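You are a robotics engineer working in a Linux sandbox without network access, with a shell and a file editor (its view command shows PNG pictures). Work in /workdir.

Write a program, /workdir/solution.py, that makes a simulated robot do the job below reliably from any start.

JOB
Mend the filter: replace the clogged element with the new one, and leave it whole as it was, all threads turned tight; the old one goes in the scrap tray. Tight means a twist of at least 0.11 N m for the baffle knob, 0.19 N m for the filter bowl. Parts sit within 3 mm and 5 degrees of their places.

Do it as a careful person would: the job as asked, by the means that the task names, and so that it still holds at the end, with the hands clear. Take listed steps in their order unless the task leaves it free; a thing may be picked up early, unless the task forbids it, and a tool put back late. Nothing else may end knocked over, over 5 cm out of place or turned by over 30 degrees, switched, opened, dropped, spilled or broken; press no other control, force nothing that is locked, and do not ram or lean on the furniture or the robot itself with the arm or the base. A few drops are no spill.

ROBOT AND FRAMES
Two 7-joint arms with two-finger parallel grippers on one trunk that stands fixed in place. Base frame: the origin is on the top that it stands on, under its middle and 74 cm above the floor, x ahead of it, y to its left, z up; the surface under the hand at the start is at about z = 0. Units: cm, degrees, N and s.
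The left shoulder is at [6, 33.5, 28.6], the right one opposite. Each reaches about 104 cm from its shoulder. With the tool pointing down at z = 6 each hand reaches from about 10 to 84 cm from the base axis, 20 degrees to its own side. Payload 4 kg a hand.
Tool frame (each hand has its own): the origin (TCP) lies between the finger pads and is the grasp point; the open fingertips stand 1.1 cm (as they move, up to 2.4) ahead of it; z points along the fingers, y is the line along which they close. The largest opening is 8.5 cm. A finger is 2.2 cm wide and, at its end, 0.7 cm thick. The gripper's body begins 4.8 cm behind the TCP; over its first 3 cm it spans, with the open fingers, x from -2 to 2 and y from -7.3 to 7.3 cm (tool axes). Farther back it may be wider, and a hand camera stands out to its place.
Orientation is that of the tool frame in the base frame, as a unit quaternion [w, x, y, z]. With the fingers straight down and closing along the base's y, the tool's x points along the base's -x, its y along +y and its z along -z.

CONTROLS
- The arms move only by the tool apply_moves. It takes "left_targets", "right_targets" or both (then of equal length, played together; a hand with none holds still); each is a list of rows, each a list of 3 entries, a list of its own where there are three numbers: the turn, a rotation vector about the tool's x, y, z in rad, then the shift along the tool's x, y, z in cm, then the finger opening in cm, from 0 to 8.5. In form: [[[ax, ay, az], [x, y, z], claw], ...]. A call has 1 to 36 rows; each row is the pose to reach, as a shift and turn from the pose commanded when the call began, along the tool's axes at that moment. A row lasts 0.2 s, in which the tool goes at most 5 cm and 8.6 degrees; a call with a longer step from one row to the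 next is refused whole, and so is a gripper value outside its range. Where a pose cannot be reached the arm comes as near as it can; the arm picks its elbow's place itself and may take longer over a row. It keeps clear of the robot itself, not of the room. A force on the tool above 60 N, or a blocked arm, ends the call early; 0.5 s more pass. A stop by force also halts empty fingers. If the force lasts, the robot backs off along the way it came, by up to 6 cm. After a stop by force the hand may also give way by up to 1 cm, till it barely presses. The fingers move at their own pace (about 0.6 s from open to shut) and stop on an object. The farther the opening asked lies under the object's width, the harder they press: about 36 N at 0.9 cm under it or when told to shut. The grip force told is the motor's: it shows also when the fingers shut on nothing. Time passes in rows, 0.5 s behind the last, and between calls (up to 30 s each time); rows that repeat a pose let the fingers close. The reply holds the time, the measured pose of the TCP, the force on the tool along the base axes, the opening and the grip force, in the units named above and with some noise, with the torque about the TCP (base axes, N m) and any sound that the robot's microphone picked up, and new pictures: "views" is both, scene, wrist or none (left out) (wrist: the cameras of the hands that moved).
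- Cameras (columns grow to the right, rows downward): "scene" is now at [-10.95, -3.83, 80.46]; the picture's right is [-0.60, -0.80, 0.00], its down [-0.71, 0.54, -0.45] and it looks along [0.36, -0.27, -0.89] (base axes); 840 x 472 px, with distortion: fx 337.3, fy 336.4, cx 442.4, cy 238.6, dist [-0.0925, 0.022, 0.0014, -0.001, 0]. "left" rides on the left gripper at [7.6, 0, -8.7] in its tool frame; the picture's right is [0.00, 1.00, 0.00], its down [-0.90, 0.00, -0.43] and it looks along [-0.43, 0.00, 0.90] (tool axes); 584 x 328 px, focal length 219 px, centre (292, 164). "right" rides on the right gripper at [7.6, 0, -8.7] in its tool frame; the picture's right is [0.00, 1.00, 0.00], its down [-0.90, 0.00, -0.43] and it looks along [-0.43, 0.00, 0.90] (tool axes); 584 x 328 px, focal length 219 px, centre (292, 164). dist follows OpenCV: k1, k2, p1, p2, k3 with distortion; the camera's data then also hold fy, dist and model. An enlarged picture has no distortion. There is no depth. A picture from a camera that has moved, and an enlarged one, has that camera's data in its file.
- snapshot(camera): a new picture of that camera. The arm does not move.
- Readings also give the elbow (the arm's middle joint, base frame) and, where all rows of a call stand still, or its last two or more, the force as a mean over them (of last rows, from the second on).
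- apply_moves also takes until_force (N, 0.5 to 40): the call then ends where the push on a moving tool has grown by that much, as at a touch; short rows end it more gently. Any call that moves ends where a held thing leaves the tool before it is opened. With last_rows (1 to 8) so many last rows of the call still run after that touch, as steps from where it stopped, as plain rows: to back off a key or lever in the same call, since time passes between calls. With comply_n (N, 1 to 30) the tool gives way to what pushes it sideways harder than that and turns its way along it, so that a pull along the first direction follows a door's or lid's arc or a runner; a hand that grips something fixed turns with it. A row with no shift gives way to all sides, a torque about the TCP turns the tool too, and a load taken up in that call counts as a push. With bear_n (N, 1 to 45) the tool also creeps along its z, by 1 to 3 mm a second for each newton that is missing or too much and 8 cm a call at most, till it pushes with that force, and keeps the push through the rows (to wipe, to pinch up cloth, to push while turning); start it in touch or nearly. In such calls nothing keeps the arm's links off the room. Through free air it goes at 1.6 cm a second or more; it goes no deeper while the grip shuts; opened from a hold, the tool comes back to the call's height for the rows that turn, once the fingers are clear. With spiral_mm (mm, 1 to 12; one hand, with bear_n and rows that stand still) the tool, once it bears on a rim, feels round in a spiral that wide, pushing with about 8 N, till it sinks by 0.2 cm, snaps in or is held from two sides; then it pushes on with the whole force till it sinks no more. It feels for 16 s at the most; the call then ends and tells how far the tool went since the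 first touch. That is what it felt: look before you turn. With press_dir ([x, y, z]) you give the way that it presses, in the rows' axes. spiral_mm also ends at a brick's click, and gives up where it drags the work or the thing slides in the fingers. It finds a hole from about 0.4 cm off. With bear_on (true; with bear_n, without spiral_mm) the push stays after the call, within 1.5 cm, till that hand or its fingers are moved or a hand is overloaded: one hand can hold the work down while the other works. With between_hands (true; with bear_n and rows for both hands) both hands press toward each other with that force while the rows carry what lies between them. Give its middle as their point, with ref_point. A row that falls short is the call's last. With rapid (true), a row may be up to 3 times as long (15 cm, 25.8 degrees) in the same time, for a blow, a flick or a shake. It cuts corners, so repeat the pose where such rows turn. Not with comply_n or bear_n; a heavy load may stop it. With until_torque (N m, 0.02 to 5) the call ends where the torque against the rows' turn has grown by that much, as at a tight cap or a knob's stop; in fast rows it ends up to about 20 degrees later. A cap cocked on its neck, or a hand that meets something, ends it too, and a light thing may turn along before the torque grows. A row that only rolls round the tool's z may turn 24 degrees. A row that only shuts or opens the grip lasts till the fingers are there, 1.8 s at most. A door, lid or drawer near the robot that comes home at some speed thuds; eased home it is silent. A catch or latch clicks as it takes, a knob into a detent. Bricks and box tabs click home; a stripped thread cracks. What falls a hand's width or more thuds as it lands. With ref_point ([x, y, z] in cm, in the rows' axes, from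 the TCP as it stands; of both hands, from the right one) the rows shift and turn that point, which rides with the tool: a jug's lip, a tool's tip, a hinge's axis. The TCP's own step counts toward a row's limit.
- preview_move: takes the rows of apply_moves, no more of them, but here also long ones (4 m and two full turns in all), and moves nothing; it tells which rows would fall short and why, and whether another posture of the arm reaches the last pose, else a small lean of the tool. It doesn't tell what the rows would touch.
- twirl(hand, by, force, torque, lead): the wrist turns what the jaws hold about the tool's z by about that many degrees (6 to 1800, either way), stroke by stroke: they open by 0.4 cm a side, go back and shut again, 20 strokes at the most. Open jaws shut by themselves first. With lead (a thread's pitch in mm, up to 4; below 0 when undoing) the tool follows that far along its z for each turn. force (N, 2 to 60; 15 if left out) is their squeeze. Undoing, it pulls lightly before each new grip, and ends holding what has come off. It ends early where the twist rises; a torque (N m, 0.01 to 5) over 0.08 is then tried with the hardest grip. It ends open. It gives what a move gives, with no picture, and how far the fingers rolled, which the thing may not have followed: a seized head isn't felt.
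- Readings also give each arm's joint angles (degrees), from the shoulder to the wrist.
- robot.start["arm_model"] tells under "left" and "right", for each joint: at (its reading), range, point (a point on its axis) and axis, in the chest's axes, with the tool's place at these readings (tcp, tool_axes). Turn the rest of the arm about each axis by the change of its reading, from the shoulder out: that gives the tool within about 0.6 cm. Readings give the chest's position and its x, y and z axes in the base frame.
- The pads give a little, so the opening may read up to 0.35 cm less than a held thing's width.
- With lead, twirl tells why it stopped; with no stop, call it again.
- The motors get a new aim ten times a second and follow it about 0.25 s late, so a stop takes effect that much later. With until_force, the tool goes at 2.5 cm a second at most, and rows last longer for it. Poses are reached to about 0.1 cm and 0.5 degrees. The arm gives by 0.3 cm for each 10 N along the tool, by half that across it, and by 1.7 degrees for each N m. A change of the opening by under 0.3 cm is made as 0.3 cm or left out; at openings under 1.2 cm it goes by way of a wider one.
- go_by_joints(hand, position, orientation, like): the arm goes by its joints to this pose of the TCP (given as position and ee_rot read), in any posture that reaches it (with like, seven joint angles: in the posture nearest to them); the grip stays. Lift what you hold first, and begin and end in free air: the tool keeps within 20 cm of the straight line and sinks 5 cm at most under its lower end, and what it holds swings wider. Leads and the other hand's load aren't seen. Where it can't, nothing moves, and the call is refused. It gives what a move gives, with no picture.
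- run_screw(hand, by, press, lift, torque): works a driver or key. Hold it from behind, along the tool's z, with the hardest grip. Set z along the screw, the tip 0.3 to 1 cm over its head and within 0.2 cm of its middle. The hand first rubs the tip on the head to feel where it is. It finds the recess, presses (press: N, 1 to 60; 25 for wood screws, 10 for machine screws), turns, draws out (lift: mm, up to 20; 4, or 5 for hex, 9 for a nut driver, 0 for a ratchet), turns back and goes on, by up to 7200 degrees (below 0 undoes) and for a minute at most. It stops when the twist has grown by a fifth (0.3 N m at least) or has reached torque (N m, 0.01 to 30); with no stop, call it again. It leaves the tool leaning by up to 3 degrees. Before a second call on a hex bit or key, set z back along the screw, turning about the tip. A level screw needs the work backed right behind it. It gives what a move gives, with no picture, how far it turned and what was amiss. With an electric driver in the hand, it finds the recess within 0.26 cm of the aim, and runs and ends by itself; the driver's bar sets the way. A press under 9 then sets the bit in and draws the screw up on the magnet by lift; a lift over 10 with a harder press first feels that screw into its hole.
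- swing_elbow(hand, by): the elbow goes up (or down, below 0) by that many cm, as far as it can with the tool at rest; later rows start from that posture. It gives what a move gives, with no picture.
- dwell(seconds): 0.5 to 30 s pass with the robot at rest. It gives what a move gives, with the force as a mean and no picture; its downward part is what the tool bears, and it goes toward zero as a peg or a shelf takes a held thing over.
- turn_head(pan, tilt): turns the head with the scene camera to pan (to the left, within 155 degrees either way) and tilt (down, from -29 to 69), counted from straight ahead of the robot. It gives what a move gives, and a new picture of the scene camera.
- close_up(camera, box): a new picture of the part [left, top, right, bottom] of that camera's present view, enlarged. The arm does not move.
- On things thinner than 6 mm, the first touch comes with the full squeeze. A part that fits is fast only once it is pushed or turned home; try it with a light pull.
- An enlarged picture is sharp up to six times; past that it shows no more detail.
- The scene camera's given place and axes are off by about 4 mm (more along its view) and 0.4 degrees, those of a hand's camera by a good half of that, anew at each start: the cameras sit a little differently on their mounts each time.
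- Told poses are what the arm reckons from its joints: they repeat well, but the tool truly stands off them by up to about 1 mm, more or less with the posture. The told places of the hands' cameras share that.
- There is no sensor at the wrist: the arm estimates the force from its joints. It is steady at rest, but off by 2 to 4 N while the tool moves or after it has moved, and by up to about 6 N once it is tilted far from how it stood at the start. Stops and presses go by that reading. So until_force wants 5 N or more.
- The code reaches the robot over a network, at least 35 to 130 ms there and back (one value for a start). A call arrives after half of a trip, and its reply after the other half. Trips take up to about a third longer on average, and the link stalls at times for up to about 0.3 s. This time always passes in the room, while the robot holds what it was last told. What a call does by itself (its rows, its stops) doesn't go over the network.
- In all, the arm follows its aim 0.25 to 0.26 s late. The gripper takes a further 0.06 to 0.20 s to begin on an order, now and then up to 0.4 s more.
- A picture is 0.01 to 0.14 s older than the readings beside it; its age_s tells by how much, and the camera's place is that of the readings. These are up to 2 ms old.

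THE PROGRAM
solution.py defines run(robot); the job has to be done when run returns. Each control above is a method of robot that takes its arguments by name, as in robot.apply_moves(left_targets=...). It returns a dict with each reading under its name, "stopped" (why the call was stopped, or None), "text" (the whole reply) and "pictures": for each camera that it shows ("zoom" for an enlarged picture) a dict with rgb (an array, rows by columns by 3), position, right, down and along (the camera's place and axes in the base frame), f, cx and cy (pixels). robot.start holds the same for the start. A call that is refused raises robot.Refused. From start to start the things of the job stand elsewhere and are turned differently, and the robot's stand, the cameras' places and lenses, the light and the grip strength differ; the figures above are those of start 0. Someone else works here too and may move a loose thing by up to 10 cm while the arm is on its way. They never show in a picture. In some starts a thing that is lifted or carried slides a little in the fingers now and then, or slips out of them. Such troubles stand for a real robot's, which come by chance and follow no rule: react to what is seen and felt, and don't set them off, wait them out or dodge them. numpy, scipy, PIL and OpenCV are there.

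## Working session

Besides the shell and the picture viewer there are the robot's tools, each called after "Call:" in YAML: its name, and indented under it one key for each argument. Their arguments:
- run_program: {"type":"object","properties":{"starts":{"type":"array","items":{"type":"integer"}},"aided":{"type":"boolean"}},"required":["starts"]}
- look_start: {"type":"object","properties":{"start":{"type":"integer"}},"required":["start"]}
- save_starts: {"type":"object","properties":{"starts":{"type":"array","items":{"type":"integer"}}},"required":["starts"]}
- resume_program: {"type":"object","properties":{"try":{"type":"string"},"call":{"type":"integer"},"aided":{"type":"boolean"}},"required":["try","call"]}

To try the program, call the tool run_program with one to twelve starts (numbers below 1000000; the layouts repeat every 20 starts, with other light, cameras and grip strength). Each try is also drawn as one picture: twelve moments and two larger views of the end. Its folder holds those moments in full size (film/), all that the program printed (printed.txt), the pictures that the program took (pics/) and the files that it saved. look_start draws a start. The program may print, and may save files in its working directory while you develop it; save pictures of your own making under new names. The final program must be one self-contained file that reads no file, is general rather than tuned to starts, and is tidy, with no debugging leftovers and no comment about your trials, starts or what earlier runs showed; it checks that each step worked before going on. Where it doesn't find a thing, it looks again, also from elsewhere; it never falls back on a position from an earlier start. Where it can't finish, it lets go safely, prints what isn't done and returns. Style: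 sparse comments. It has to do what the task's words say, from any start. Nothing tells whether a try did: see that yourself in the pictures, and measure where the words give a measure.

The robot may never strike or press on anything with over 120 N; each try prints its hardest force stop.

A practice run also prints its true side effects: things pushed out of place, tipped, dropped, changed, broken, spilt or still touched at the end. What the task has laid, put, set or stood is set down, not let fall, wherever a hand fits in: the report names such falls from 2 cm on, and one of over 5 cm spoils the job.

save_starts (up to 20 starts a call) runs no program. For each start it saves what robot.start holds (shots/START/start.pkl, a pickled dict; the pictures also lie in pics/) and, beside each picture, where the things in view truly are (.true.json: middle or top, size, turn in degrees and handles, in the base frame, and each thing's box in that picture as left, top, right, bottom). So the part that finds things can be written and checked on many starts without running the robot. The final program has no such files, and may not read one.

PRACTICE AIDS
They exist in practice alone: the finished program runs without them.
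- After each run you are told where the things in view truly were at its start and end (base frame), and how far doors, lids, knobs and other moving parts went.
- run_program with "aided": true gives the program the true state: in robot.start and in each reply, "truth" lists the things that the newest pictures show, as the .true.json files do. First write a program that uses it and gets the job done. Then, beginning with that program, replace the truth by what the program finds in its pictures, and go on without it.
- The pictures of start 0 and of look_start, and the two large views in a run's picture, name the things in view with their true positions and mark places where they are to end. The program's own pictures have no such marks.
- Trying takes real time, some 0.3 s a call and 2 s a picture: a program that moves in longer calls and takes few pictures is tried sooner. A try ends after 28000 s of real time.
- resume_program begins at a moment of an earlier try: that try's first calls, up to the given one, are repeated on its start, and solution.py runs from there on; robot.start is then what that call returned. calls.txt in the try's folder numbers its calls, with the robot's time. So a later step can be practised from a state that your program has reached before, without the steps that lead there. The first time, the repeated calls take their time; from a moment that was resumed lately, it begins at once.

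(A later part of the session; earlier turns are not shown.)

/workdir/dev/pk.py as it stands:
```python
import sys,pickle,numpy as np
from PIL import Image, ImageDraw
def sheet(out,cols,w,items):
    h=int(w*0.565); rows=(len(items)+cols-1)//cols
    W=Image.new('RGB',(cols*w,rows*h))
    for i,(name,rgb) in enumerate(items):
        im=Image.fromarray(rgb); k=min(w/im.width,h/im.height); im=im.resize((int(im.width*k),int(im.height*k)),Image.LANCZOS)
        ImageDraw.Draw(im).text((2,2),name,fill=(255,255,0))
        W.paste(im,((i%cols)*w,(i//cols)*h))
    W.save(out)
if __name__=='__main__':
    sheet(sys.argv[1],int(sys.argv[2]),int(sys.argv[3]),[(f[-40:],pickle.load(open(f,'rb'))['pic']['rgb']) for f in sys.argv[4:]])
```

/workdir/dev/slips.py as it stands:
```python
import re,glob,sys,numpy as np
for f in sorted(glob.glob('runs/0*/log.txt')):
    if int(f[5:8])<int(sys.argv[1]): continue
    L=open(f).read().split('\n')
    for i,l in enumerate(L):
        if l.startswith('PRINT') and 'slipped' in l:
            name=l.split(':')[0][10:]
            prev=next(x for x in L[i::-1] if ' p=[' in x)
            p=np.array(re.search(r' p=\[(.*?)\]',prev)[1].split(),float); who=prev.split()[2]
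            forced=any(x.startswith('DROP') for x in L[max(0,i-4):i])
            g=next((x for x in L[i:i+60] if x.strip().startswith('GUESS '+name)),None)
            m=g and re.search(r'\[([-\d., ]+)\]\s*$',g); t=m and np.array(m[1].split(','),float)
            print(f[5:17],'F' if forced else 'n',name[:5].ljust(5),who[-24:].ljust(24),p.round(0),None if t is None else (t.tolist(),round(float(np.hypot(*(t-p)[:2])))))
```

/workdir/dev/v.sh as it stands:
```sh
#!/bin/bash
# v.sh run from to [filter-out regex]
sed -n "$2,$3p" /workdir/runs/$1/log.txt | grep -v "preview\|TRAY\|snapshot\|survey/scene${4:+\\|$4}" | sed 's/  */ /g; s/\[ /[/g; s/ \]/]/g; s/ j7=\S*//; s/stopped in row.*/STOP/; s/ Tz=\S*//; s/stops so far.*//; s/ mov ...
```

```bash
cd /workdir && r=029_start511; n=$(grep -n DROP runs/$r/log.txt | head -1| cut -d: -f1); W=200 dev/v.sh $r $((n-1)) $((n+110)) | grep -v "FIT.*score=0.[0-3]" | head -50; for i in 010 011 012 013 014 015 016 017 018 019 020 021 025 029; do python3 dev/slips.py $i 2>/dev/null; done | cut -c1-120
```

```text
 FIT new element foot=[17.92 9.97 3.01] tilt=0.2 score=0.62 fill=0.98 err=[0.12 -0.03 0.01] ttilt=0 tyaw=-105.0
DROP new element [24.02 0.93 15.1]
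181 t=281.3 put_on/travel/_m p=[23.95 0.89 15.17] yaw=-150 F=[-2. 0.6 -1.] w=4.35 g=0.0 heard: thud
PRINT The new element: it slipped out of the fingers.
182 t=282.8 recover/let_go/_m p=[23.95 0.9 15.16] yaw=-150 F=[-1.9 0.7 -1.] w=4.05 g=0.1 
183 t=283.6 _h/recover/_m p=[24.02 0.88 15.58] yaw=-150 F=[-2.2 -0.4 -1.9] w=4.05 g=0.1 
184 t=284.8 height_on_filter/travel/_m p=[26.05 -2.11 14.1] yaw=-150 F=[-0.7 -0.5 -0.2] w=5.05 g=0.0 
185 close_up _h/recover/height_on_filter/close 
188 t=288.1 locate/travel/_m p=[26.03 -2.08 30.02] yaw=120 F=[0.5 -0.8 -0.5] w=5.05 g=0.1 
 GUESS new element [([49.2, -18.4], 0, 0.59), ([45.9, 19.0], 90, 0.51), ([38.8, -3.6], 0, 0.49), ([24.3, -8.2], 90, 0.47)] [24.1, 35.4, 1.4]
192 t=295.9 examine/travel/_m p=[49.14 -18.51 8.12] yaw=-30 F=[-2. -1.3 2.] w=5.05 g=0.2 
193 close_up pick_up/locate/examine/close 
 CHOSE None
195 t=300.1 examine/travel/_m p=[45.67 20.82 8.15] yaw=-30 F=[-0.5 -1.2 -0.1] w=5.05 g=0.1 
196 close_up pick_up/locate/examine/close 
 CHOSE None
198 t=305.6 examine/travel/_m p=[38.77 -3.63 17.72] yaw=-150 F=[-0.7 1. -0.3] w=5.05 g=0.1 
199 close_up pick_up/locate/examine/close 
 CHOSE None
200 t=309.9 locate/travel/_m p=[26.07 -2.12 30.02] yaw=-60 F=[0.2 -0.7 -0.4] w=5.05 g=0.0 
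 GUESS new element [([46.0, 20.8], 0, 0.52), ([40.8, -6.0], 0, 0.5), ([51.1, -19.4], 90, 0.49), ([24.3, -8.2], 90, 0.48)] [24.1, 35.4, 1.4]
204 t=314.2 examine/travel/_m p=[45.99 20.73 8.02] yaw=-30 F=[-0.7 -1.2 -0.5] w=5.05 g=0.1 
205 close_up pick_up/locate/examine/close 
 CHOSE None
207 t=319.3 examine/travel/_m p=[40.72 -6.1 17.51] yaw=-150 F=[0.5 -0.1 -1.7] w=5.05 g=0.1 
208 close_up pick_up/locate/examine/close 
 CHOSE None
210 t=325.1 examine/travel/_m p=[50.68 -17.71 8.] yaw=-0 F=[0. 0. 0.7] w=5.05 g=0.1 
211 close_up pick_up/locate/examine/close 
 CHOSE None
212 t=332.4 locate/travel/_m p=[29.94 -0.03 32.05] yaw=180 F=[-0.1 -1.2 -0.8] w=5.05 g=0.0 
 GUESS new element [([12.0, 11.6], 0, 0.63), ([12.0, -11.6], 0, 0.55), ([46.4, 20.8], 0, 0.52), ([24.3, -8.2], 90, 0.47)] [24.1, 35.4, 1.4]
216 t=336.1 examine/travel/_m p=[11.97 11.55 8.] yaw=-150 F=[-1.1 -0.8 0.3] w=5.05 g=0.1 
217 close_up pick_up/locate/examine/close 
 CHOSE None
219 t=338.7 examine/travel/_m p=[11.94 -11.66 8.] yaw=-150 F=[-0.6 0.6 0.7] w=5.05 g=0.0 
220 close_up pick_up/locate/examine/close 
 CHOSE None
222 t=343.6 examine/travel/_m p=[46.38 20.7 8.09] yaw=-30 F=[-0.6 -0.9 -1.5] w=5.05 g=0.1 
223 close_up pick_up/locate/examine/close 
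 CHOSE None
224 t=346.3 locate/travel/_m p=[46.35 20.64 29.52] yaw=-30 F=[-0.3 -0.4 -0.6] w=5.05 g=0.1 right hand out of reach, approached as far as the arm can: row 6 (row 6: joint 4 at its end (1 is at the shou
 GUESS new element [([36.0, -10.8], 0, 0.58), ([46.3, 18.2], 90, 0.53), ([24.3, -8.2], 90, 0.48), ([42.0, -4.4], 0, 0.47)] [24.1, 35.4, 1.4]
228 t=350.9 examine/travel/_m p=[35.92 -10.81 7.98] yaw=-105 F=[-2.1 -1. -0.6] w=5.05 g=0.1 
229 close_up pick_up/locate/examine/close 
 CHOSE None
231 t=355.8 examine/travel/_m p=[46.07 20.01 8.07] yaw=-30 F=[-1. -0.6 -1.3] w=5.05 g=0.2 
232 close_up pick_up/locate/examine/close 
 CHOSE None
234 t=361.8 examine/travel/_m p=[24. -6.39 8.55] yaw=180 F=[-1.1 -0.6 -0.5] w=5.05 g=0.0 
012_start203 n bowl  _h/take_off              [21. -7. 19.] None
013_start210 F guard _h/action                [20. 13. 13.] ([18.6, 10.8, 2.8], 3)
013_start210 F bowl  _h/action                [34. -6. 13.] ([28.0, -1.6, 2.4], 8)
013_start210 F knob  _h/action                [33. -4. 10.] ([38.9, -1.9, 0.8], 7)
013_start210 F clogg _h/action                [36. 19. 11.] ([44.3, 31.4, 1.4], 15)
013_start214 F guard _h/action                [21.  3. 13.] ([23.1, 5.8, 4.2], 3)
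013_start215 F guard _h/action                [11. 16. 13.] ([14.2, 15.1, 4.2], 3)
013_start215 F bowl  _h/action                [12. 15. 13.] ([11.4, 11.4, 2.4], 3)
013_start215 F knob  _h/action                [11. 16. 10.] ([17.1, 16.4, 0.8], 6)
013_start215 F new e _h/action                [32.  6. 11.] ([32.4, 7.7, 1.8], 2)
013_start218 F guard _h/action                [15. 13. 13.] ([14.3, 11.5, 2.8], 2)
013_start218 F bowl  _h/action                [15. 14. 13.] ([12.8, 12.3, 2.4], 3)
013_start218 F clogg _h/action                [13. 14. 11.] ([13.6, 13.8, 1.4], 1)
013_start218 n clogg _h/pick_up               [ 23. -26.   5.] ([13.6, 13.8, 1.4], 41)
014_start205 F guard _h/action                [18.  6. 10.] ([16.0, 7.5, 2.8], 2)
014_start205 F bowl  _h/action                [20.  5.  9.] ([20.8, 5.2, 2.4], 0)
014_start205 F clogg _h/action                [25. 14.  7.] ([24.7, 2.5, 1.4], 12)
014_start205 F new e _h/action                [37. -6.  8.] ([37.1, -6.6, 1.4], 1)
014_start230 F guard _h/action                [20. 13. 10.] ([18.9, 12.5, 2.8], 1)
014_start230 F bowl  _h/action                [16. 11. 10.] ([28.3, 16.4, 2.4], 14)
014_start234 F guard _h/action                [20.  4. 10.] ([18.0, 4.2, 2.8], 2)
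014_start234 F bowl  _h/action                [22.  3.  9.] ([22.5, 3.0, 2.4], 1)
014_start234 F clogg _h/action                [30.  6.  7.] ([23.7, 1.4, 1.4], 8)
014_start234 F new e _h/action                [32. -0.  8.] ([32.1, 0.4, 1.4], 1)
014_start238 F guard _h/action                [15. 13. 10.] ([13.9, 12.6, 2.8], 1)
014_start238 F bowl  _h/action                [17. 12.  9.] ([17.3, 11.0, 2.4], 1)
014_start238 F knob  _h/action                [16. 11. 10.] ([25.0, 8.0, 1.4], 10)
014_start238 F clogg _h/action                [ 27. -10.   8.] ([26.2, -9.1, 1.4], 1)
014_start238 F new e _h/action                [ 32. -11.   8.] ([31.9, -11.3, 1.4], 0)
018_start302 n guard mount/put_on/travel      [29. -2. 22.] ([33.0, -5.6, 4.2], 5)
018_start304 n knob  mount/put_on/travel      [33. 21. 16.] ([29.1, 27.7, 0.8], 8)
018_start308 n knob  park/set_down/travel     [39. 10. 15.] ([37.7, 8.4, 0.8], 2)
019_start313 F bowl  set_down/travel/_m       [12. 15.  9.] ([9.3, 9.5, 2.4], 6)
019_start313 F new e put_on/travel/_m         [31.  6. 17.] ([31.3, 6.1, 1.8], 0)
019_start321 F knob  set_down/travel/_m       [22. 19.  6.] ([22.7, 17.9, 0.8], 1)
019_start321 F clogg set_down/travel/_m       [ 23. -15.   8.] ([21.4, -19.2, 1.8], 4)
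019_start323 F bowl  take_off/_m              [21. -7. 18.] None
019_start323 F knob  ee_wrist/take_posture/_m [32. -9. 22.] ([33.5, -4.1, 0.8], 5)
019_start325 F knob  set_down/travel/_m       [18.  9. 16.] ([20.3, 8.7, 0.8], 3)
019_start325 n knob  set_down/travel/_m       [19.  4. 14.] ([9.4, -7.4, 1.5], 15)
019_start325 F clogg scrap/travel/_m          [ 30. -25.  15.] ([92.6, -75.5, -72.2], 81)
019_start325 n knob  put_on/travel/_m         [24. -3. 16.] ([18.0, 4.5, 0.8], 10)
019_start325 n knob  set_down/travel/_m       [37.  6.  6.] ([36.9, 0.0, 4.5], 6)
019_start326 F knob  put_on/travel/_m         [ 31. -17.  16.] ([32.1, -18.0, 0.8], 2)
019_start326 F bowl  put_on/travel/_m         [24.  8. 20.] ([23.7, 8.5, 4.6], 1)
019_start327 F bowl  set_down/travel/_m       [19.  7. 19.] ([18.9, 7.1, 4.6], 1)
019_start327 F knob  put_on/travel/_m         [26. -2. 16.] ([18.4, 6.4, 0.8], 11)
019_start336 F new e put_on/travel/_m         [28.  0. 17.] ([28.1, 0.7, 6.4], 0)
019_start337 F knob  set_down/travel/_m       [28. -7. 16.] ([25.2, -16.8, 0.8], 10)
019_start339 F guard set_down/travel/_m       [19.  6. 22.] ([6.5, 4.4, 2.8], 12)
019_start340 F clogg scrap/travel/_m          [22. -3. 17.] ([26.0, -2.0, 7.8], 5)
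020_start345 n guard mount/put_on/travel      [26.  8. 18.] ([25.0, 13.9, 2.8], 6)
020_start359 n knob  park/set_down/travel     [16. 10. 16.] ([-8.5, 8.9, 0.8], 24)
021_start360 F guard set_down/travel/_m       [32. -7. 20.] ([38.4, -3.8, 2.8], 8)
021_start361 F clogg scrap/travel/_m          [ 22. -11.  12.] ([22.3, -13.9, 1.8], 2)
021_start361 n clogg set_down/travel/_m       [ 23. -15.   7.] ([21.2, -15.4, 2.2], 2)
021_start361 F knob  put_on/travel/_m         [16. 11.  6.] ([12.0, 15.0, 0.8], 6)
021_start362 F new e put_on/travel/_m         [19.  6. 15.] ([28.9, 23.9, 1.8], 20)
021_start362 F knob  put_on/travel/_m         [27. -7. 13.] ([26.1, -6.6, 0.8], 1)
021_start365 F knob  put_on/travel/_m         [19.  7.  6.] ([18.7, 7.8, 0.8], 1)
021_start365 F guard put_on/travel/_m         [26.  6. 12.] ([7.5, 3.2, 2.8], 19)
021_start365 n guard set_down/travel/_m       [18.  4. 10.] ([19.2, 6.9, 2.8], 4)
021_start368 F knob  set_down/travel/_m       [33.  4.  8.] ([32.5, 4.6, 0.8], 1)
021_start368 F knob  put_on/travel/_m         [32. -1. 11.] ([32.3, -1.2, 0.8], 1)
021_start371 F knob  set_down/travel/_m       [ 35. -12.  14.] ([34.5, -12.5, 0.8], 1)
021_start371 F bowl  put_on/travel/_m         [28. -3. 19.] ([39.0, 3.1, 2.4], 13)
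021_start376 n guard take_off/_m              [26. -2. 18.] None
021_start376 F new e put_on/travel/_m         [29.  2. 17.] ([34.5, 21.4, 1.8], 20)
021_start379 F knob  set_down/travel/_m       [13. 14.  7.] ([12.9, 13.5, 0.8], 0)
021_start379 F guard put_on/travel/_m         [21. 12. 12.] ([21.1, 14.6, 4.2], 2)
025_start383 F knob  set_down/travel/_m       [28. -6.  9.] ([27.6, -5.9, 0.8], 0)
025_start383 F new e put_on/travel/_m         [24. -5. 10.] ([31.6, -1.5, 4.8], 8)
025_start386 F knob  set_down/travel/_m       [ 28. -11.  14.] ([26.1, -7.0, 14.1], 4)
025_start386 F new e put_on/travel/_m         [17. -4.  7.] ([13.8, -3.8, 1.4], 3)
025_start387 F bowl  put_on/travel/_m         [24.  1. 19.] ([17.8, 18.9, 2.4], 19)
025_start390 F bowl  set_down/travel/_m       [33. -5.  9.] ([41.1, -5.3, 2.4], 8)
025_start390 F knob  put_on/travel/_m         [28. -4. 11.] ([27.6, -3.0, 0.8], 1)
025_start392 F knob  set_down/travel/_m       [26. 10.  8.] ([25.8, 9.7, 0.8], 0)
025_start394 F knob  set_down/travel/_m       [26. -6.  9.] ([28.7, -6.6, 1.5], 3)
025_start394 F clogg take_off/_m              [ 21. -12.  17.] ([25.3, -27.7, 2.2], 16)
025_start397 F bowl  set_down/travel/_m       [20.  5. 11.] ([4.2, 22.6, 2.4], 24)
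025_start398 F bowl  set_down/travel/_m       [23. -2. 14.] ([25.0, -7.6, 2.4], 6)
025_start398 F knob  set_down/travel/_m       [24. -2.  6.] ([23.3, -1.9, 0.8], 1)
026_start394 F knob  set_down/travel/_m       [26. -6.  9.] ([20.9, -12.0, 14.0], 8)
029_start501 F guard set_down/travel/_m       [21. 10. 20.] ([22.3, 24.0, 4.2], 14)
029_start501 F guard set_down/travel/_m       [31.  0. 21.] ([33.5, -22.6, 2.8], 23)
029_start505 F bowl  set_down/travel/_m       [33. -9. 12.] ([31.7, -14.4, 2.8], 6)
029_start505 F knob  set_down/travel/_m       [ 34. -10.   8.] ([34.3, -8.2, 0.8], 1)
029_start508 F clogg scrap/travel/_m          [ 30. -13.  12.] ([33.2, -6.2, 1.4], 7)
029_start511 F new e put_on/travel/_m         [24.  1. 15.] ([24.1, 35.4, 1.4], 35)
029_start511 n new e pick_up/lower/_m         [26. -7.  3.] ([24.1, 35.4, 1.4], 43)
029_start513 F clogg scrap/travel/_m          [ 22. -10.  12.] ([11.2, -24.6, 1.4], 18)
029_start515 F guard set_down/travel/_m       [21. 11. 20.] ([21.4, 42.4, 2.8], 32)
029_start516 F clogg scrap/travel/_m          [26. -8. 13.] ([34.7, -13.1, 1.8], 10)
029_start516 F bowl  put_on/travel/_m         [26.  2. 19.] ([26.1, 7.8, 2.7], 6)
029_start519 F guard take_off/_m              [21.  3. 20.] None
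029_start519 F knob  set_down/travel/_m       [21.  7. 16.] ([21.2, 17.1, 0.8], 10)
012_start203 n bowl  _h/take_off              [21. -7. 19.] None
013_start210 F guard _h/action                [20. 13. 13.] ([18.6, 10.8, 2.8], 3)
013_start210 F bowl  _h/action                [34. -6. 13.] ([28.0, -1.6, 2.4], 8)
013_start210 F knob  _h/action                [33. -4. 10.] ([38.9, -1.9, 0.8], 7)
013_start210 F clogg _h/action                [36. 19. 11.] ([44.3, 31.4, 1.4], 15)
013_start214 F guard _h/action                [21.  3. 13.] ([23.1, 5.8, 4.2], 3)
013_start215 F guard _h/action                [11. 16. 13.] ([14.2, 15.1, 4.2], 3)
013_start215 F bowl  _h/action                [12. 15. 13.] ([11.4, 11.4, 2.4], 3)
013_start215 F knob  _h/action                [11. 16. 10.] ([17.1, 16.4, 0.8], 6)
013_start215 F new e _h/action                [32.  6. 11.] ([32.4, 7.7, 1.8], 2)
013_start218 F guard _h/action                [15. 13. 13.] ([14.3, 11.5, 2.8], 2)
013_start218 F bowl  _h/action                [15. 14. 13.] ([12.8, 12.3, 2.4], 3)
013_start218 F clogg _h/action                [13. 14. 11.] ([13.6, 13.8, 1.4], 1)
013_start218 n clogg _h/pick_up               [ 23. -26.   5.] ([13.6, 13.8, 1.4], 41)
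014_start205 F guard _h/action                [18.  6. 10.] ([16.0, 7.5, 2.8], 2)
014_start205 F bowl  _h/action                [20.  5.  9.] ([20.8, 5.2, 2.4], 0)
014_start205 F clogg _h/action                [25. 14.  7.] ([24.7, 2.5, 1.4], 12)
014_start205 F new e _h/action                [37. -6.  8.] ([37.1, -6.6, 1.4], 1)
014_start230 F guard _h/action                [20. 13. 10.] ([18.9, 12.5, 2.8], 1)
014_start230 F bowl  _h/action                [16. 11. 10.] ([28.3, 16.4, 2.4], 14)
014_start234 F guard _h/action                [20.  4. 10.] ([18.0, 4.2, 2.8], 2)
014_start234 F bowl  _h/action                [22.  3.  9.] ([22.5, 3.0, 2.4], 1)
014_start234 F clogg _h/action                [30.  6.  7.] ([23.7, 1.4, 1.4], 8)
014_start234 F new e _h/action                [32. -0.  8.] ([32.1, 0.4, 1.4], 1)
014_start238 F guard _h/action                [15. 13. 10.] ([13.9, 12.6, 2.8], 1)
014_start238 F bowl  _h/action                [17. 12.  9.] ([17.3, 11.0, 2.4], 1)
014_start238 F knob  _h/action                [16. 11. 10.] ([25.0, 8.0, 1.4], 10)
014_start238 F clogg _h/action                [ 27. -10.   8.] ([26.2, -9.1, 1.4], 1)
014_start238 F new e _h/action                [ 32. -11.   8.] ([31.9, -11.3, 1.4], 0)
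018_start302 n guard mount/put_on/travel      [29. -2. 22.] ([33.0, -5.6, 4.2], 5)
018_start304 n knob  mount/put_on/travel      [33. 21. 16.] ([29.1, 27.7, 0.8], 8)
018_start308 n knob  park/set_down/travel     [39. 10. 15.] ([37.7, 8.4, 0.8], 2)
019_start313 F bowl  set_down/travel/_m       [12. 15.  9.] ([9.3, 9.5, 2.4], 6)
019_start313 F new e put_on/travel/_m         [31.  6. 17.] ([31.3, 6.1, 1.8], 0)
019_start321 F knob  set_down/travel/_m       [22. 19.  6.] ([22.7, 17.9, 0.8], 1)
019_start321 F clogg set_down/travel/_m       [ 23. -15.   8.] ([21.4, -19.2, 1.8], 4)
019_start323 F bowl  take_off/_m              [21. -7. 18.] None
019_start323 F knob  ee_wrist/take_posture/_m [32. -9. 22.] ([33.5, -4.1, 0.8], 5)
019_start325 F knob  set_down/travel/_m       [18.  9. 16.] ([20.3, 8.7, 0.8], 3)
019_start325 n knob  set_down/travel/_m       [19.  4. 14.] ([9.4, -7.4, 1.5], 15)
019_start325 F clogg scrap/travel/_m          [ 30. -25.  15.] ([92.6, -75.5, -72.2], 81)
019_start325 n knob  put_on/travel/_m         [24. -3. 16.] ([18.0, 4.5, 0.8], 10)
019_start325 n knob  set_down/travel/_m       [37.  6.  6.] ([36.9, 0.0, 4.5], 6)
019_start326 F knob  put_on/travel/_m         [ 31. -17.  16.] ([32.1, -18.0, 0.8], 2)
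< truncated lines 192-807 >
...8], 11)
019_start336 F new e put_on/travel/_m         [28.  0. 17.] ([28.1, 0.7, 6.4], 0)
019_start337 F knob  set_down/travel/_m       [28. -7. 16.] ([25.2, -16.8, 0.8], 10)
019_start339 F guard set_down/travel/_m       [19.  6. 22.] ([6.5, 4.4, 2.8], 12)
019_start340 F clogg scrap/travel/_m          [22. -3. 17.] ([26.0, -2.0, 7.8], 5)
020_start345 n guard mount/put_on/travel      [26.  8. 18.] ([25.0, 13.9, 2.8], 6)
020_start359 n knob  park/set_down/travel     [16. 10. 16.] ([-8.5, 8.9, 0.8], 24)
021_start360 F guard set_down/travel/_m       [32. -7. 20.] ([38.4, -3.8, 2.8], 8)
021_start361 F clogg scrap/travel/_m          [ 22. -11.  12.] ([22.3, -13.9, 1.8], 2)
021_start361 n clogg set_down/travel/_m       [ 23. -15.   7.] ([21.2, -15.4, 2.2], 2)
021_start361 F knob  put_on/travel/_m         [16. 11.  6.] ([12.0, 15.0, 0.8], 6)
021_start362 F new e put_on/travel/_m         [19.  6. 15.] ([28.9, 23.9, 1.8], 20)
021_start362 F knob  put_on/travel/_m         [27. -7. 13.] ([26.1, -6.6, 0.8], 1)
021_start365 F knob  put_on/travel/_m         [19.  7.  6.] ([18.7, 7.8, 0.8], 1)
021_start365 F guard put_on/travel/_m         [26.  6. 12.] ([7.5, 3.2, 2.8], 19)
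021_start365 n guard set_down/travel/_m       [18.  4. 10.] ([19.2, 6.9, 2.8], 4)
021_start368 F knob  set_down/travel/_m       [33.  4.  8.] ([32.5, 4.6, 0.8], 1)
021_start368 F knob  put_on/travel/_m         [32. -1. 11.] ([32.3, -1.2, 0.8], 1)
021_start371 F knob  set_down/travel/_m       [ 35. -12.  14.] ([34.5, -12.5, 0.8], 1)
021_start371 F bowl  put_on/travel/_m         [28. -3. 19.] ([39.0, 3.1, 2.4], 13)
021_start376 n guard take_off/_m              [26. -2. 18.] None
021_start376 F new e put_on/travel/_m         [29.  2. 17.] ([34.5, 21.4, 1.8], 20)
021_start379 F knob  set_down/travel/_m       [13. 14.  7.] ([12.9, 13.5, 0.8], 0)
021_start379 F guard put_on/travel/_m         [21. 12. 12.] ([21.1, 14.6, 4.2], 2)
025_start383 F knob  set_down/travel/_m       [28. -6.  9.] ([27.6, -5.9, 0.8], 0)
025_start383 F new e put_on/travel/_m         [24. -5. 10.] ([31.6, -1.5, 4.8], 8)
025_start386 F knob  set_down/travel/_m       [ 28. -11.  14.] ([26.1, -7.0, 14.1], 4)
025_start386 F new e put_on/travel/_m         [17. -4.  7.] ([13.8, -3.8, 1.4], 3)
025_start387 F bowl  put_on/travel/_m         [24.  1. 19.] ([17.8, 18.9, 2.4], 19)
025_start390 F bowl  set_down/travel/_m       [33. -5.  9.] ([41.1, -5.3, 2.4], 8)
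025_start390 F knob  put_on/travel/_m         [28. -4. 11.] ([27.6, -3.0, 0.8], 1)
025_start392 F knob  set_down/travel/_m       [26. 10.  8.] ([25.8, 9.7, 0.8], 0)
025_start394 F knob  set_down/travel/_m       [26. -6.  9.] ([28.7, -6.6, 1.5], 3)
025_start394 F clogg take_off/_m              [ 21. -12.  17.] ([25.3, -27.7, 2.2], 16)
025_start397 F bowl  set_down/travel/_m       [20.  5. 11.] ([4.2, 22.6, 2.4], 24)
025_start398 F bowl  set_down/travel/_m       [23. -2. 14.] ([25.0, -7.6, 2.4], 6)
025_start398 F knob  set_down/travel/_m       [24. -2.  6.] ([23.3, -1.9, 0.8], 1)
026_start394 F knob  set_down/travel/_m       [26. -6.  9.] ([20.9, -12.0, 14.0], 8)
029_start501 F guard set_down/travel/_m       [21. 10. 20.] ([22.3, 24.0, 4.2], 14)
029_start501 F guard set_down/travel/_m       [31.  0. 21.] ([33.5, -22.6, 2.8], 23)
029_start505 F bowl  set_down/travel/_m       [33. -9. 12.] ([31.7, -14.4, 2.8], 6)
029_start505 F knob  set_down/travel/_m       [ 34. -10.   8.] ([34.3, -8.2, 0.8], 1)
029_start508 F clogg scrap/travel/_m          [ 30. -13.  12.] ([33.2, -6.2, 1.4], 7)
029_start511 F new e put_on/travel/_m         [24.  1. 15.] ([24.1, 35.4, 1.4], 35)
029_start511 n new e pick_up/lower/_m         [26. -7.  3.] ([24.1, 35.4, 1.4], 43)
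029_start513 F clogg scrap/travel/_m          [ 22. -10.  12.] ([11.2, -24.6, 1.4], 18)
029_start515 F guard set_down/travel/_m       [21. 11. 20.] ([21.4, 42.4, 2.8], 32)
029_start516 F clogg scrap/travel/_m          [26. -8. 13.] ([34.7, -13.1, 1.8], 10)
029_start516 F bowl  put_on/travel/_m         [26.  2. 19.] ([26.1, 7.8, 2.7], 6)
029_start519 F guard take_off/_m              [21.  3. 20.] None
029_start519 F knob  set_down/travel/_m       [21.  7. 16.] ([21.2, 17.1, 0.8], 10)
020_start345 n guard mount/put_on/travel      [26.  8. 18.] ([25.0, 13.9, 2.8], 6)
020_start359 n knob  park/set_down/travel     [16. 10. 16.] ([-8.5, 8.9, 0.8], 24)
021_start360 F guard set_down/travel/_m       [32. -7. 20.] ([38.4, -3.8, 2.8], 8)
021_start361 F clogg scrap/travel/_m          [ 22. -11.  12.] ([22.3, -13.9, 1.8], 2)
021_start361 n clogg set_down/travel/_m       [ 23. -15.   7.] ([21.2, -15.4, 2.2], 2)
021_start361 F knob  put_on/travel/_m         [16. 11.  6.] ([12.0, 15.0, 0.8], 6)
021_start362 F new e put_on/travel/_m         [19.  6. 15.] ([28.9, 23.9, 1.8], 20)
021_start362 F knob  put_on/travel/_m         [27. -7. 13.] ([26.1, -6.6, 0.8], 1)
021_start365 F knob  put_on/travel/_m         [19.  7.  6.] ([18.7, 7.8, 0.8], 1)
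021_start365 F guard put_on/travel/_m         [26.  6. 12.] ([7.5, 3.2, 2.8], 19)
021_start365 n guard set_down/travel/_m       [18.  4. 10.] ([19.2, 6.9, 2.8], 4)
021_start368 F knob  set_down/travel/_m       [33.  4.  8.] ([32.5, 4.6, 0.8], 1)
021_start368 F knob  put_on/travel/_m         [32. -1. 11.] ([32.3, -1.2, 0.8], 1)
021_start371 F knob  set_down/travel/_m       [ 35. -12.  14.] ([34.5, -12.5, 0.8], 1)
021_start371 F bowl  put_on/travel/_m         [28. -3. 19.] ([39.0, 3.1, 2.4], 13)
021_start376 n guard take_off/_m              [26. -2. 18.] None
021_start376 F new e put_on/travel/_m         [29.  2. 17.] ([34.5, 21.4, 1.8], 20)
021_start379 F knob  set_down/travel/_m       [13. 14.  7.] ([12.9, 13.5, 0.8], 0)
021_start379 F guard put_on/travel/_m         [21. 12. 12.] ([21.1, 14.6, 4.2], 2)
025_start383 F knob  set_down/travel/_m       [28. -6.  9.] ([27.6, -5.9, 0.8], 0)
025_start383 F new e put_on/travel/_m         [24. -5. 10.] ([31.6, -1.5, 4.8], 8)
025_start386 F knob  set_down/travel/_m       [ 28. -11.  14.] ([26.1, -7.0, 14.1], 4)
025_start386 F new e put_on/travel/_m         [17. -4.  7.] ([13.8, -3.8, 1.4], 3)
025_start387 F bowl  put_on/travel/_m         [24.  1. 19.] ([17.8, 18.9, 2.4], 19)
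025_start390 F bowl  set_down/travel/_m       [33. -5.  9.] ([41.1, -5.3, 2.4], 8)
025_start390 F knob  put_on/travel/_m         [28. -4. 11.] ([27.6, -3.0, 0.8], 1)
025_start392 F knob  set_down/travel/_m       [26. 10.  8.] ([25.8, 9.7, 0.8], 0)
025_start394 F knob  set_down/travel/_m       [26. -6.  9.] ([28.7, -6.6, 1.5], 3)
025_start394 F clogg take_off/_m              [ 21. -12.  17.] ([25.3, -27.7, 2.2], 16)
025_start397 F bowl  set_down/travel/_m       [20.  5. 11.] ([4.2, 22.6, 2.4], 24)
025_start398 F bowl  set_down/travel/_m       [23. -2. 14.] ([25.0, -7.6, 2.4], 6)
025_start398 F knob  set_down/travel/_m       [24. -2.  6.] ([23.3, -1.9, 0.8], 1)
026_start394 F knob  set_down/travel/_m       [26. -6.  9.] ([20.9, -12.0, 14.0], 8)
029_start501 F guard set_down/travel/_m       [21. 10. 20.] ([22.3, 24.0, 4.2], 14)
029_start501 F guard set_down/travel/_m       [31.  0. 21.] ([33.5, -22.6, 2.8], 23)
029_start505 F bowl  set_down/travel/_m       [33. -9. 12.] ([31.7, -14.4, 2.8], 6)
029_start505 F knob  set_down/travel/_m       [ 34. -10.   8.] ([34.3, -8.2, 0.8], 1)
029_start508 F clogg scrap/travel/_m          [ 30. -13.  12.] ([33.2, -6.2, 1.4], 7)
029_start511 F new e put_on/travel/_m         [24.  1. 15.] ([24.1, 35.4, 1.4], 35)
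029_start511 n new e pick_up/lower/_m         [26. -7.  3.] ([24.1, 35.4, 1.4], 43)
029_start513 F clogg scrap/travel/_m          [ 22. -10.  12.] ([11.2, -24.6, 1.4], 18)
029_start515 F guard set_down/travel/_m       [21. 11. 20.] ([21.4, 42.4, 2.8], 32)
029_start516 F clogg scrap/travel/_m          [26. -8. 13.] ([34.7, -13.1, 1.8], 10)
029_start516 F bowl  put_on/travel/_m         [26.  2. 19.] ([26.1, 7.8, 2.7], 6)
029_start519 F guard take_off/_m              [21.  3. 20.] None
029_start519 F knob  set_down/travel/_m       [21.  7. 16.] ([21.2, 17.1, 0.8], 10)
021_start360 F guard set_down/travel/_m       [32. -7. 20.] ([38.4, -3.8, 2.8], 8)
021_start361 F clogg scrap/travel/_m          [ 22. -11.  12.] ([22.3, -13.9, 1.8], 2)
021_start361 n clogg set_down/travel/_m       [ 23. -15.   7.] ([21.2, -15.4, 2.2], 2)
021_start361 F knob  put_on/travel/_m         [16. 11.  6.] ([12.0, 15.0, 0.8], 6)
021_start362 F new e put_on/travel/_m         [19.  6. 15.] ([28.9, 23.9, 1.8], 20)
021_start362 F knob  put_on/travel/_m         [27. -7. 13.] ([26.1, -6.6, 0.8], 1)
021_start365 F knob  put_on/travel/_m         [19.  7.  6.] ([18.7, 7.8, 0.8], 1)
021_start365 F guard put_on/travel/_m         [26.  6. 12.] ([7.5, 3.2, 2.8], 19)
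021_start365 n guard set_down/travel/_m       [18.  4. 10.] ([19.2, 6.9, 2.8], 4)
021_start368 F knob  set_down/travel/_m       [33.  4.  8.] ([32.5, 4.6, 0.8], 1)
021_start368 F knob  put_on/travel/_m         [32. -1. 11.] ([32.3, -1.2, 0.8], 1)
021_start371 F knob  set_down/travel/_m       [ 35. -12.  14.] ([34.5, -12.5, 0.8], 1)
021_start371 F bowl  put_on/travel/_m         [28. -3. 19.] ([39.0, 3.1, 2.4], 13)
021_start376 n guard take_off/_m              [26. -2. 18.] None
021_start376 F new e put_on/travel/_m         [29.  2. 17.] ([34.5, 21.4, 1.8], 20)
021_start379 F knob  set_down/travel/_m       [13. 14.  7.] ([12.9, 13.5, 0.8], 0)
021_start379 F guard put_on/travel/_m         [21. 12. 12.] ([21.1, 14.6, 4.2], 2)
025_start383 F knob  set_down/travel/_m       [28. -6.  9.] ([27.6, -5.9, 0.8], 0)
025_start383 F new e put_on/travel/_m         [24. -5. 10.] ([31.6, -1.5, 4.8], 8)
025_start386 F knob  set_down/travel/_m       [ 28. -11.  14.] ([26.1, -7.0, 14.1], 4)
025_start386 F new e put_on/travel/_m         [17. -4.  7.] ([13.8, -3.8, 1.4], 3)
025_start387 F bowl  put_on/travel/_m         [24.  1. 19.] ([17.8, 18.9, 2.4], 19)
025_start390 F bowl  set_down/travel/_m       [33. -5.  9.] ([41.1, -5.3, 2.4], 8)
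025_start390 F knob  put_on/travel/_m         [28. -4. 11.] ([27.6, -3.0, 0.8], 1)
025_start392 F knob  set_down/travel/_m       [26. 10.  8.] ([25.8, 9.7, 0.8], 0)
025_start394 F knob  set_down/travel/_m       [26. -6.  9.] ([28.7, -6.6, 1.5], 3)
025_start394 F clogg take_off/_m              [ 21. -12.  17.] ([25.3, -27.7, 2.2], 16)
025_start397 F bowl  set_down/travel/_m       [20.  5. 11.] ([4.2, 22.6, 2.4], 24)
025_start398 F bowl  set_down/travel/_m       [23. -2. 14.] ([25.0, -7.6, 2.4], 6)
025_start398 F knob  set_down/travel/_m       [24. -2.  6.] ([23.3, -1.9, 0.8], 1)
026_start394 F knob  set_down/travel/_m       [26. -6.  9.] ([20.9, -12.0, 14.0], 8)
029_start501 F guard set_down/travel/_m       [21. 10. 20.] ([22.3, 24.0, 4.2], 14)
029_start501 F guard set_down/travel/_m       [31.  0. 21.] ([33.5, -22.6, 2.8], 23)
029_start505 F bowl  set_down/travel/_m       [33. -9. 12.] ([31.7, -14.4, 2.8], 6)
029_start505 F knob  set_down/travel/_m       [ 34. -10.   8.] ([34.3, -8.2, 0.8], 1)
029_start508 F clogg scrap/travel/_m          [ 30. -13.  12.] ([33.2, -6.2, 1.4], 7)
029_start511 F new e put_on/travel/_m         [24.  1. 15.] ([24.1, 35.4, 1.4], 35)
029_start511 n new e pick_up/lower/_m         [26. -7.  3.] ([24.1, 35.4, 1.4], 43)
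029_start513 F clogg scrap/travel/_m          [ 22. -10.  12.] ([11.2, -24.6, 1.4], 18)
029_start515 F guard set_down/travel/_m       [21. 11. 20.] ([21.4, 42.4, 2.8], 32)
029_start516 F clogg scrap/travel/_m          [26. -8. 13.] ([34.7, -13.1, 1.8], 10)
029_start516 F bowl  put_on/travel/_m         [26.  2. 19.] ([26.1, 7.8, 2.7], 6)
029_start519 F guard take_off/_m              [21.  3. 20.] None
029_start519 F knob  set_down/travel/_m       [21.  7. 16.] ([21.2, 17.1, 0.8], 10)
025_start383 F knob  set_down/travel/_m       [28. -6.  9.] ([27.6, -5.9, 0.8], 0)
025_start383 F new e put_on/travel/_m         [24. -5. 10.] ([31.6, -1.5, 4.8], 8)
025_start386 F knob  set_down/travel/_m       [ 28. -11.  14.] ([26.1, -7.0, 14.1], 4)
025_start386 F new e put_on/travel/_m         [17. -4.  7.] ([13.8, -3.8, 1.4], 3)
025_start387 F bowl  put_on/travel/_m         [24.  1. 19.] ([17.8, 18.9, 2.4], 19)
025_start390 F bowl  set_down/travel/_m       [33. -5.  9.] ([41.1, -5.3, 2.4], 8)
025_start390 F knob  put_on/travel/_m         [28. -4. 11.] ([27.6, -3.0, 0.8], 1)
025_start392 F knob  set_down/travel/_m       [26. 10.  8.] ([25.8, 9.7, 0.8], 0)
025_start394 F knob  set_down/travel/_m       [26. -6.  9.] ([28.7, -6.6, 1.5], 3)
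025_start394 F clogg take_off/_m              [ 21. -12.  17.] ([25.3, -27.7, 2.2], 16)
025_start397 F bowl  set_down/travel/_m       [20.  5. 11.] ([4.2, 22.6, 2.4], 24)
025_start398 F bowl  set_down/travel/_m       [23. -2. 14.] ([25.0, -7.6, 2.4], 6)
025_start398 F knob  set_down/travel/_m       [24. -2.  6.] ([23.3, -1.9, 0.8], 1)
026_start394 F knob  set_down/travel/_m       [26. -6.  9.] ([20.9, -12.0, 14.0], 8)
029_start501 F guard set_down/travel/_m       [21. 10. 20.] ([22.3, 24.0, 4.2], 14)
029_start501 F guard set_down/travel/_m       [31.  0. 21.] ([33.5, -22.6, 2.8], 23)
029_start505 F bowl  set_down/travel/_m       [33. -9. 12.] ([31.7, -14.4, 2.8], 6)
029_start505 F knob  set_down/travel/_m       [ 34. -10.   8.] ([34.3, -8.2, 0.8], 1)
029_start508 F clogg scrap/travel/_m          [ 30. -13.  12.] ([33.2, -6.2, 1.4], 7)
029_start511 F new e put_on/travel/_m         [24.  1. 15.] ([24.1, 35.4, 1.4], 35)
029_start511 n new e pick_up/lower/_m         [26. -7.  3.] ([24.1, 35.4, 1.4], 43)
029_start513 F clogg scrap/travel/_m          [ 22. -10.  12.] ([11.2, -24.6, 1.4], 18)
029_start515 F guard set_down/travel/_m       [21. 11. 20.] ([21.4, 42.4, 2.8], 32)
029_start516 F clogg scrap/travel/_m          [26. -8. 13.] ([34.7, -13.1, 1.8], 10)
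029_start516 F bowl  put_on/travel/_m         [26.  2. 19.] ([26.1, 7.8, 2.7], 6)
029_start519 F guard take_off/_m              [21.  3. 20.] None
029_start519 F knob  set_down/travel/_m       [21.  7. 16.] ([21.2, 17.1, 0.8], 10)
029_start501 F guard set_down/travel/_m       [21. 10. 20.] ([22.3, 24.0, 4.2], 14)
029_start501 F guard set_down/travel/_m       [31.  0. 21.] ([33.5, -22.6, 2.8], 23)
029_start505 F bowl  set_down/travel/_m       [33. -9. 12.] ([31.7, -14.4, 2.8], 6)
029_start505 F knob  set_down/travel/_m       [ 34. -10.   8.] ([34.3, -8.2, 0.8], 1)
029_start508 F clogg scrap/travel/_m          [ 30. -13.  12.] ([33.2, -6.2, 1.4], 7)
029_start511 F new e put_on/travel/_m         [24.  1. 15.] ([24.1, 35.4, 1.4], 35)
029_start511 n new e pick_up/lower/_m         [26. -7.  3.] ([24.1, 35.4, 1.4], 43)
029_start513 F clogg scrap/travel/_m          [ 22. -10.  12.] ([11.2, -24.6, 1.4], 18)
029_start515 F guard set_down/travel/_m       [21. 11. 20.] ([21.4, 42.4, 2.8], 32)
029_start516 F clogg scrap/travel/_m          [26. -8. 13.] ([34.7, -13.1, 1.8], 10)
029_start516 F bowl  put_on/travel/_m         [26.  2. 19.] ([26.1, 7.8, 2.7], 6)
029_start519 F guard take_off/_m              [21.  3. 20.] None
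029_start519 F knob  set_down/travel/_m       [21.  7. 16.] ([21.2, 17.1, 0.8], 10)
```

```bash
cd /workdir && r=runs/029_start508; ls $r/d2[01]*.pkl | tr '\n' ' '; python3 dev/pk.py /tmp/a.png 3 420 $r/d154.pkl $r/d172.pkl $r/d207.pkl 2>&1 | tail -1;  sed -n '/^202 /,/^222 /p' $r/log.txt | grep "CHOSE\|GUESS\|close_up\|FIT" | cut -c1-150 | head -12
```

```text
runs/029_start508/d201.pkl runs/029_start508/d203.pkl runs/029_start508/d204.pkl runs/029_start508/d207.pkl runs/029_start508/d210.pkl runs/029_start508/d215.pkl runs/029_start508/d216.pkl runs/029_start508/d219.pkl 204 close_up pick_up/locate/survey/scene {'camera': 'scene', 'box': [239, 138, 644, 432]}
   GUESS new element [([29.2, 11.2], 0, 0.97), ([19.6, 10.0], 0, 0.36), ([44.1, -17.0], 90, 0.29), ([25.7, 1.8], 90, 0.29)] [29.1, 10.8, 1.8]
   GUESS clogged element [([32.3, -7.2], 90, 0.35)] [33.1, -6.2, 1.4]
   GUESS clogged element [([32.3, -7.2], 90, 0.35)] [33.1, -6.2, 1.4]
207 close_up pick_up/locate/examine/close {'camera': 'right', 'box': [236, 105, 356, 225]}
   CHOSE None
210 close_up pick_up/locate/examine/close {'camera': 'right', 'box': [229, 112, 354, 241]}
   CHOSE None
216 close_up pick_up/locate/survey/scene {'camera': 'scene', 'box': [239, 138, 644, 432]}
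   GUESS new element [([29.6, 11.6], 0, 0.96), ([19.6, 10.0], 0, 0.35), ([12.3, 5.4], 90, 0.33), ([25.7, 1.8], 90, 0.28)] [29.1, 10.8, 1.8]
   GUESS new element [([29.6, 11.6], 0, 0.96), ([19.6, 10.0], 0, 0.35), ([12.3, 5.4], 90, 0.33), ([25.7, 1.8], 90, 0.28)] [29.1, 10.8, 1.8]
219 close_up pick_up/locate/examine/close {'camera': 'right', 'box': [228, 109, 353, 240]}
```

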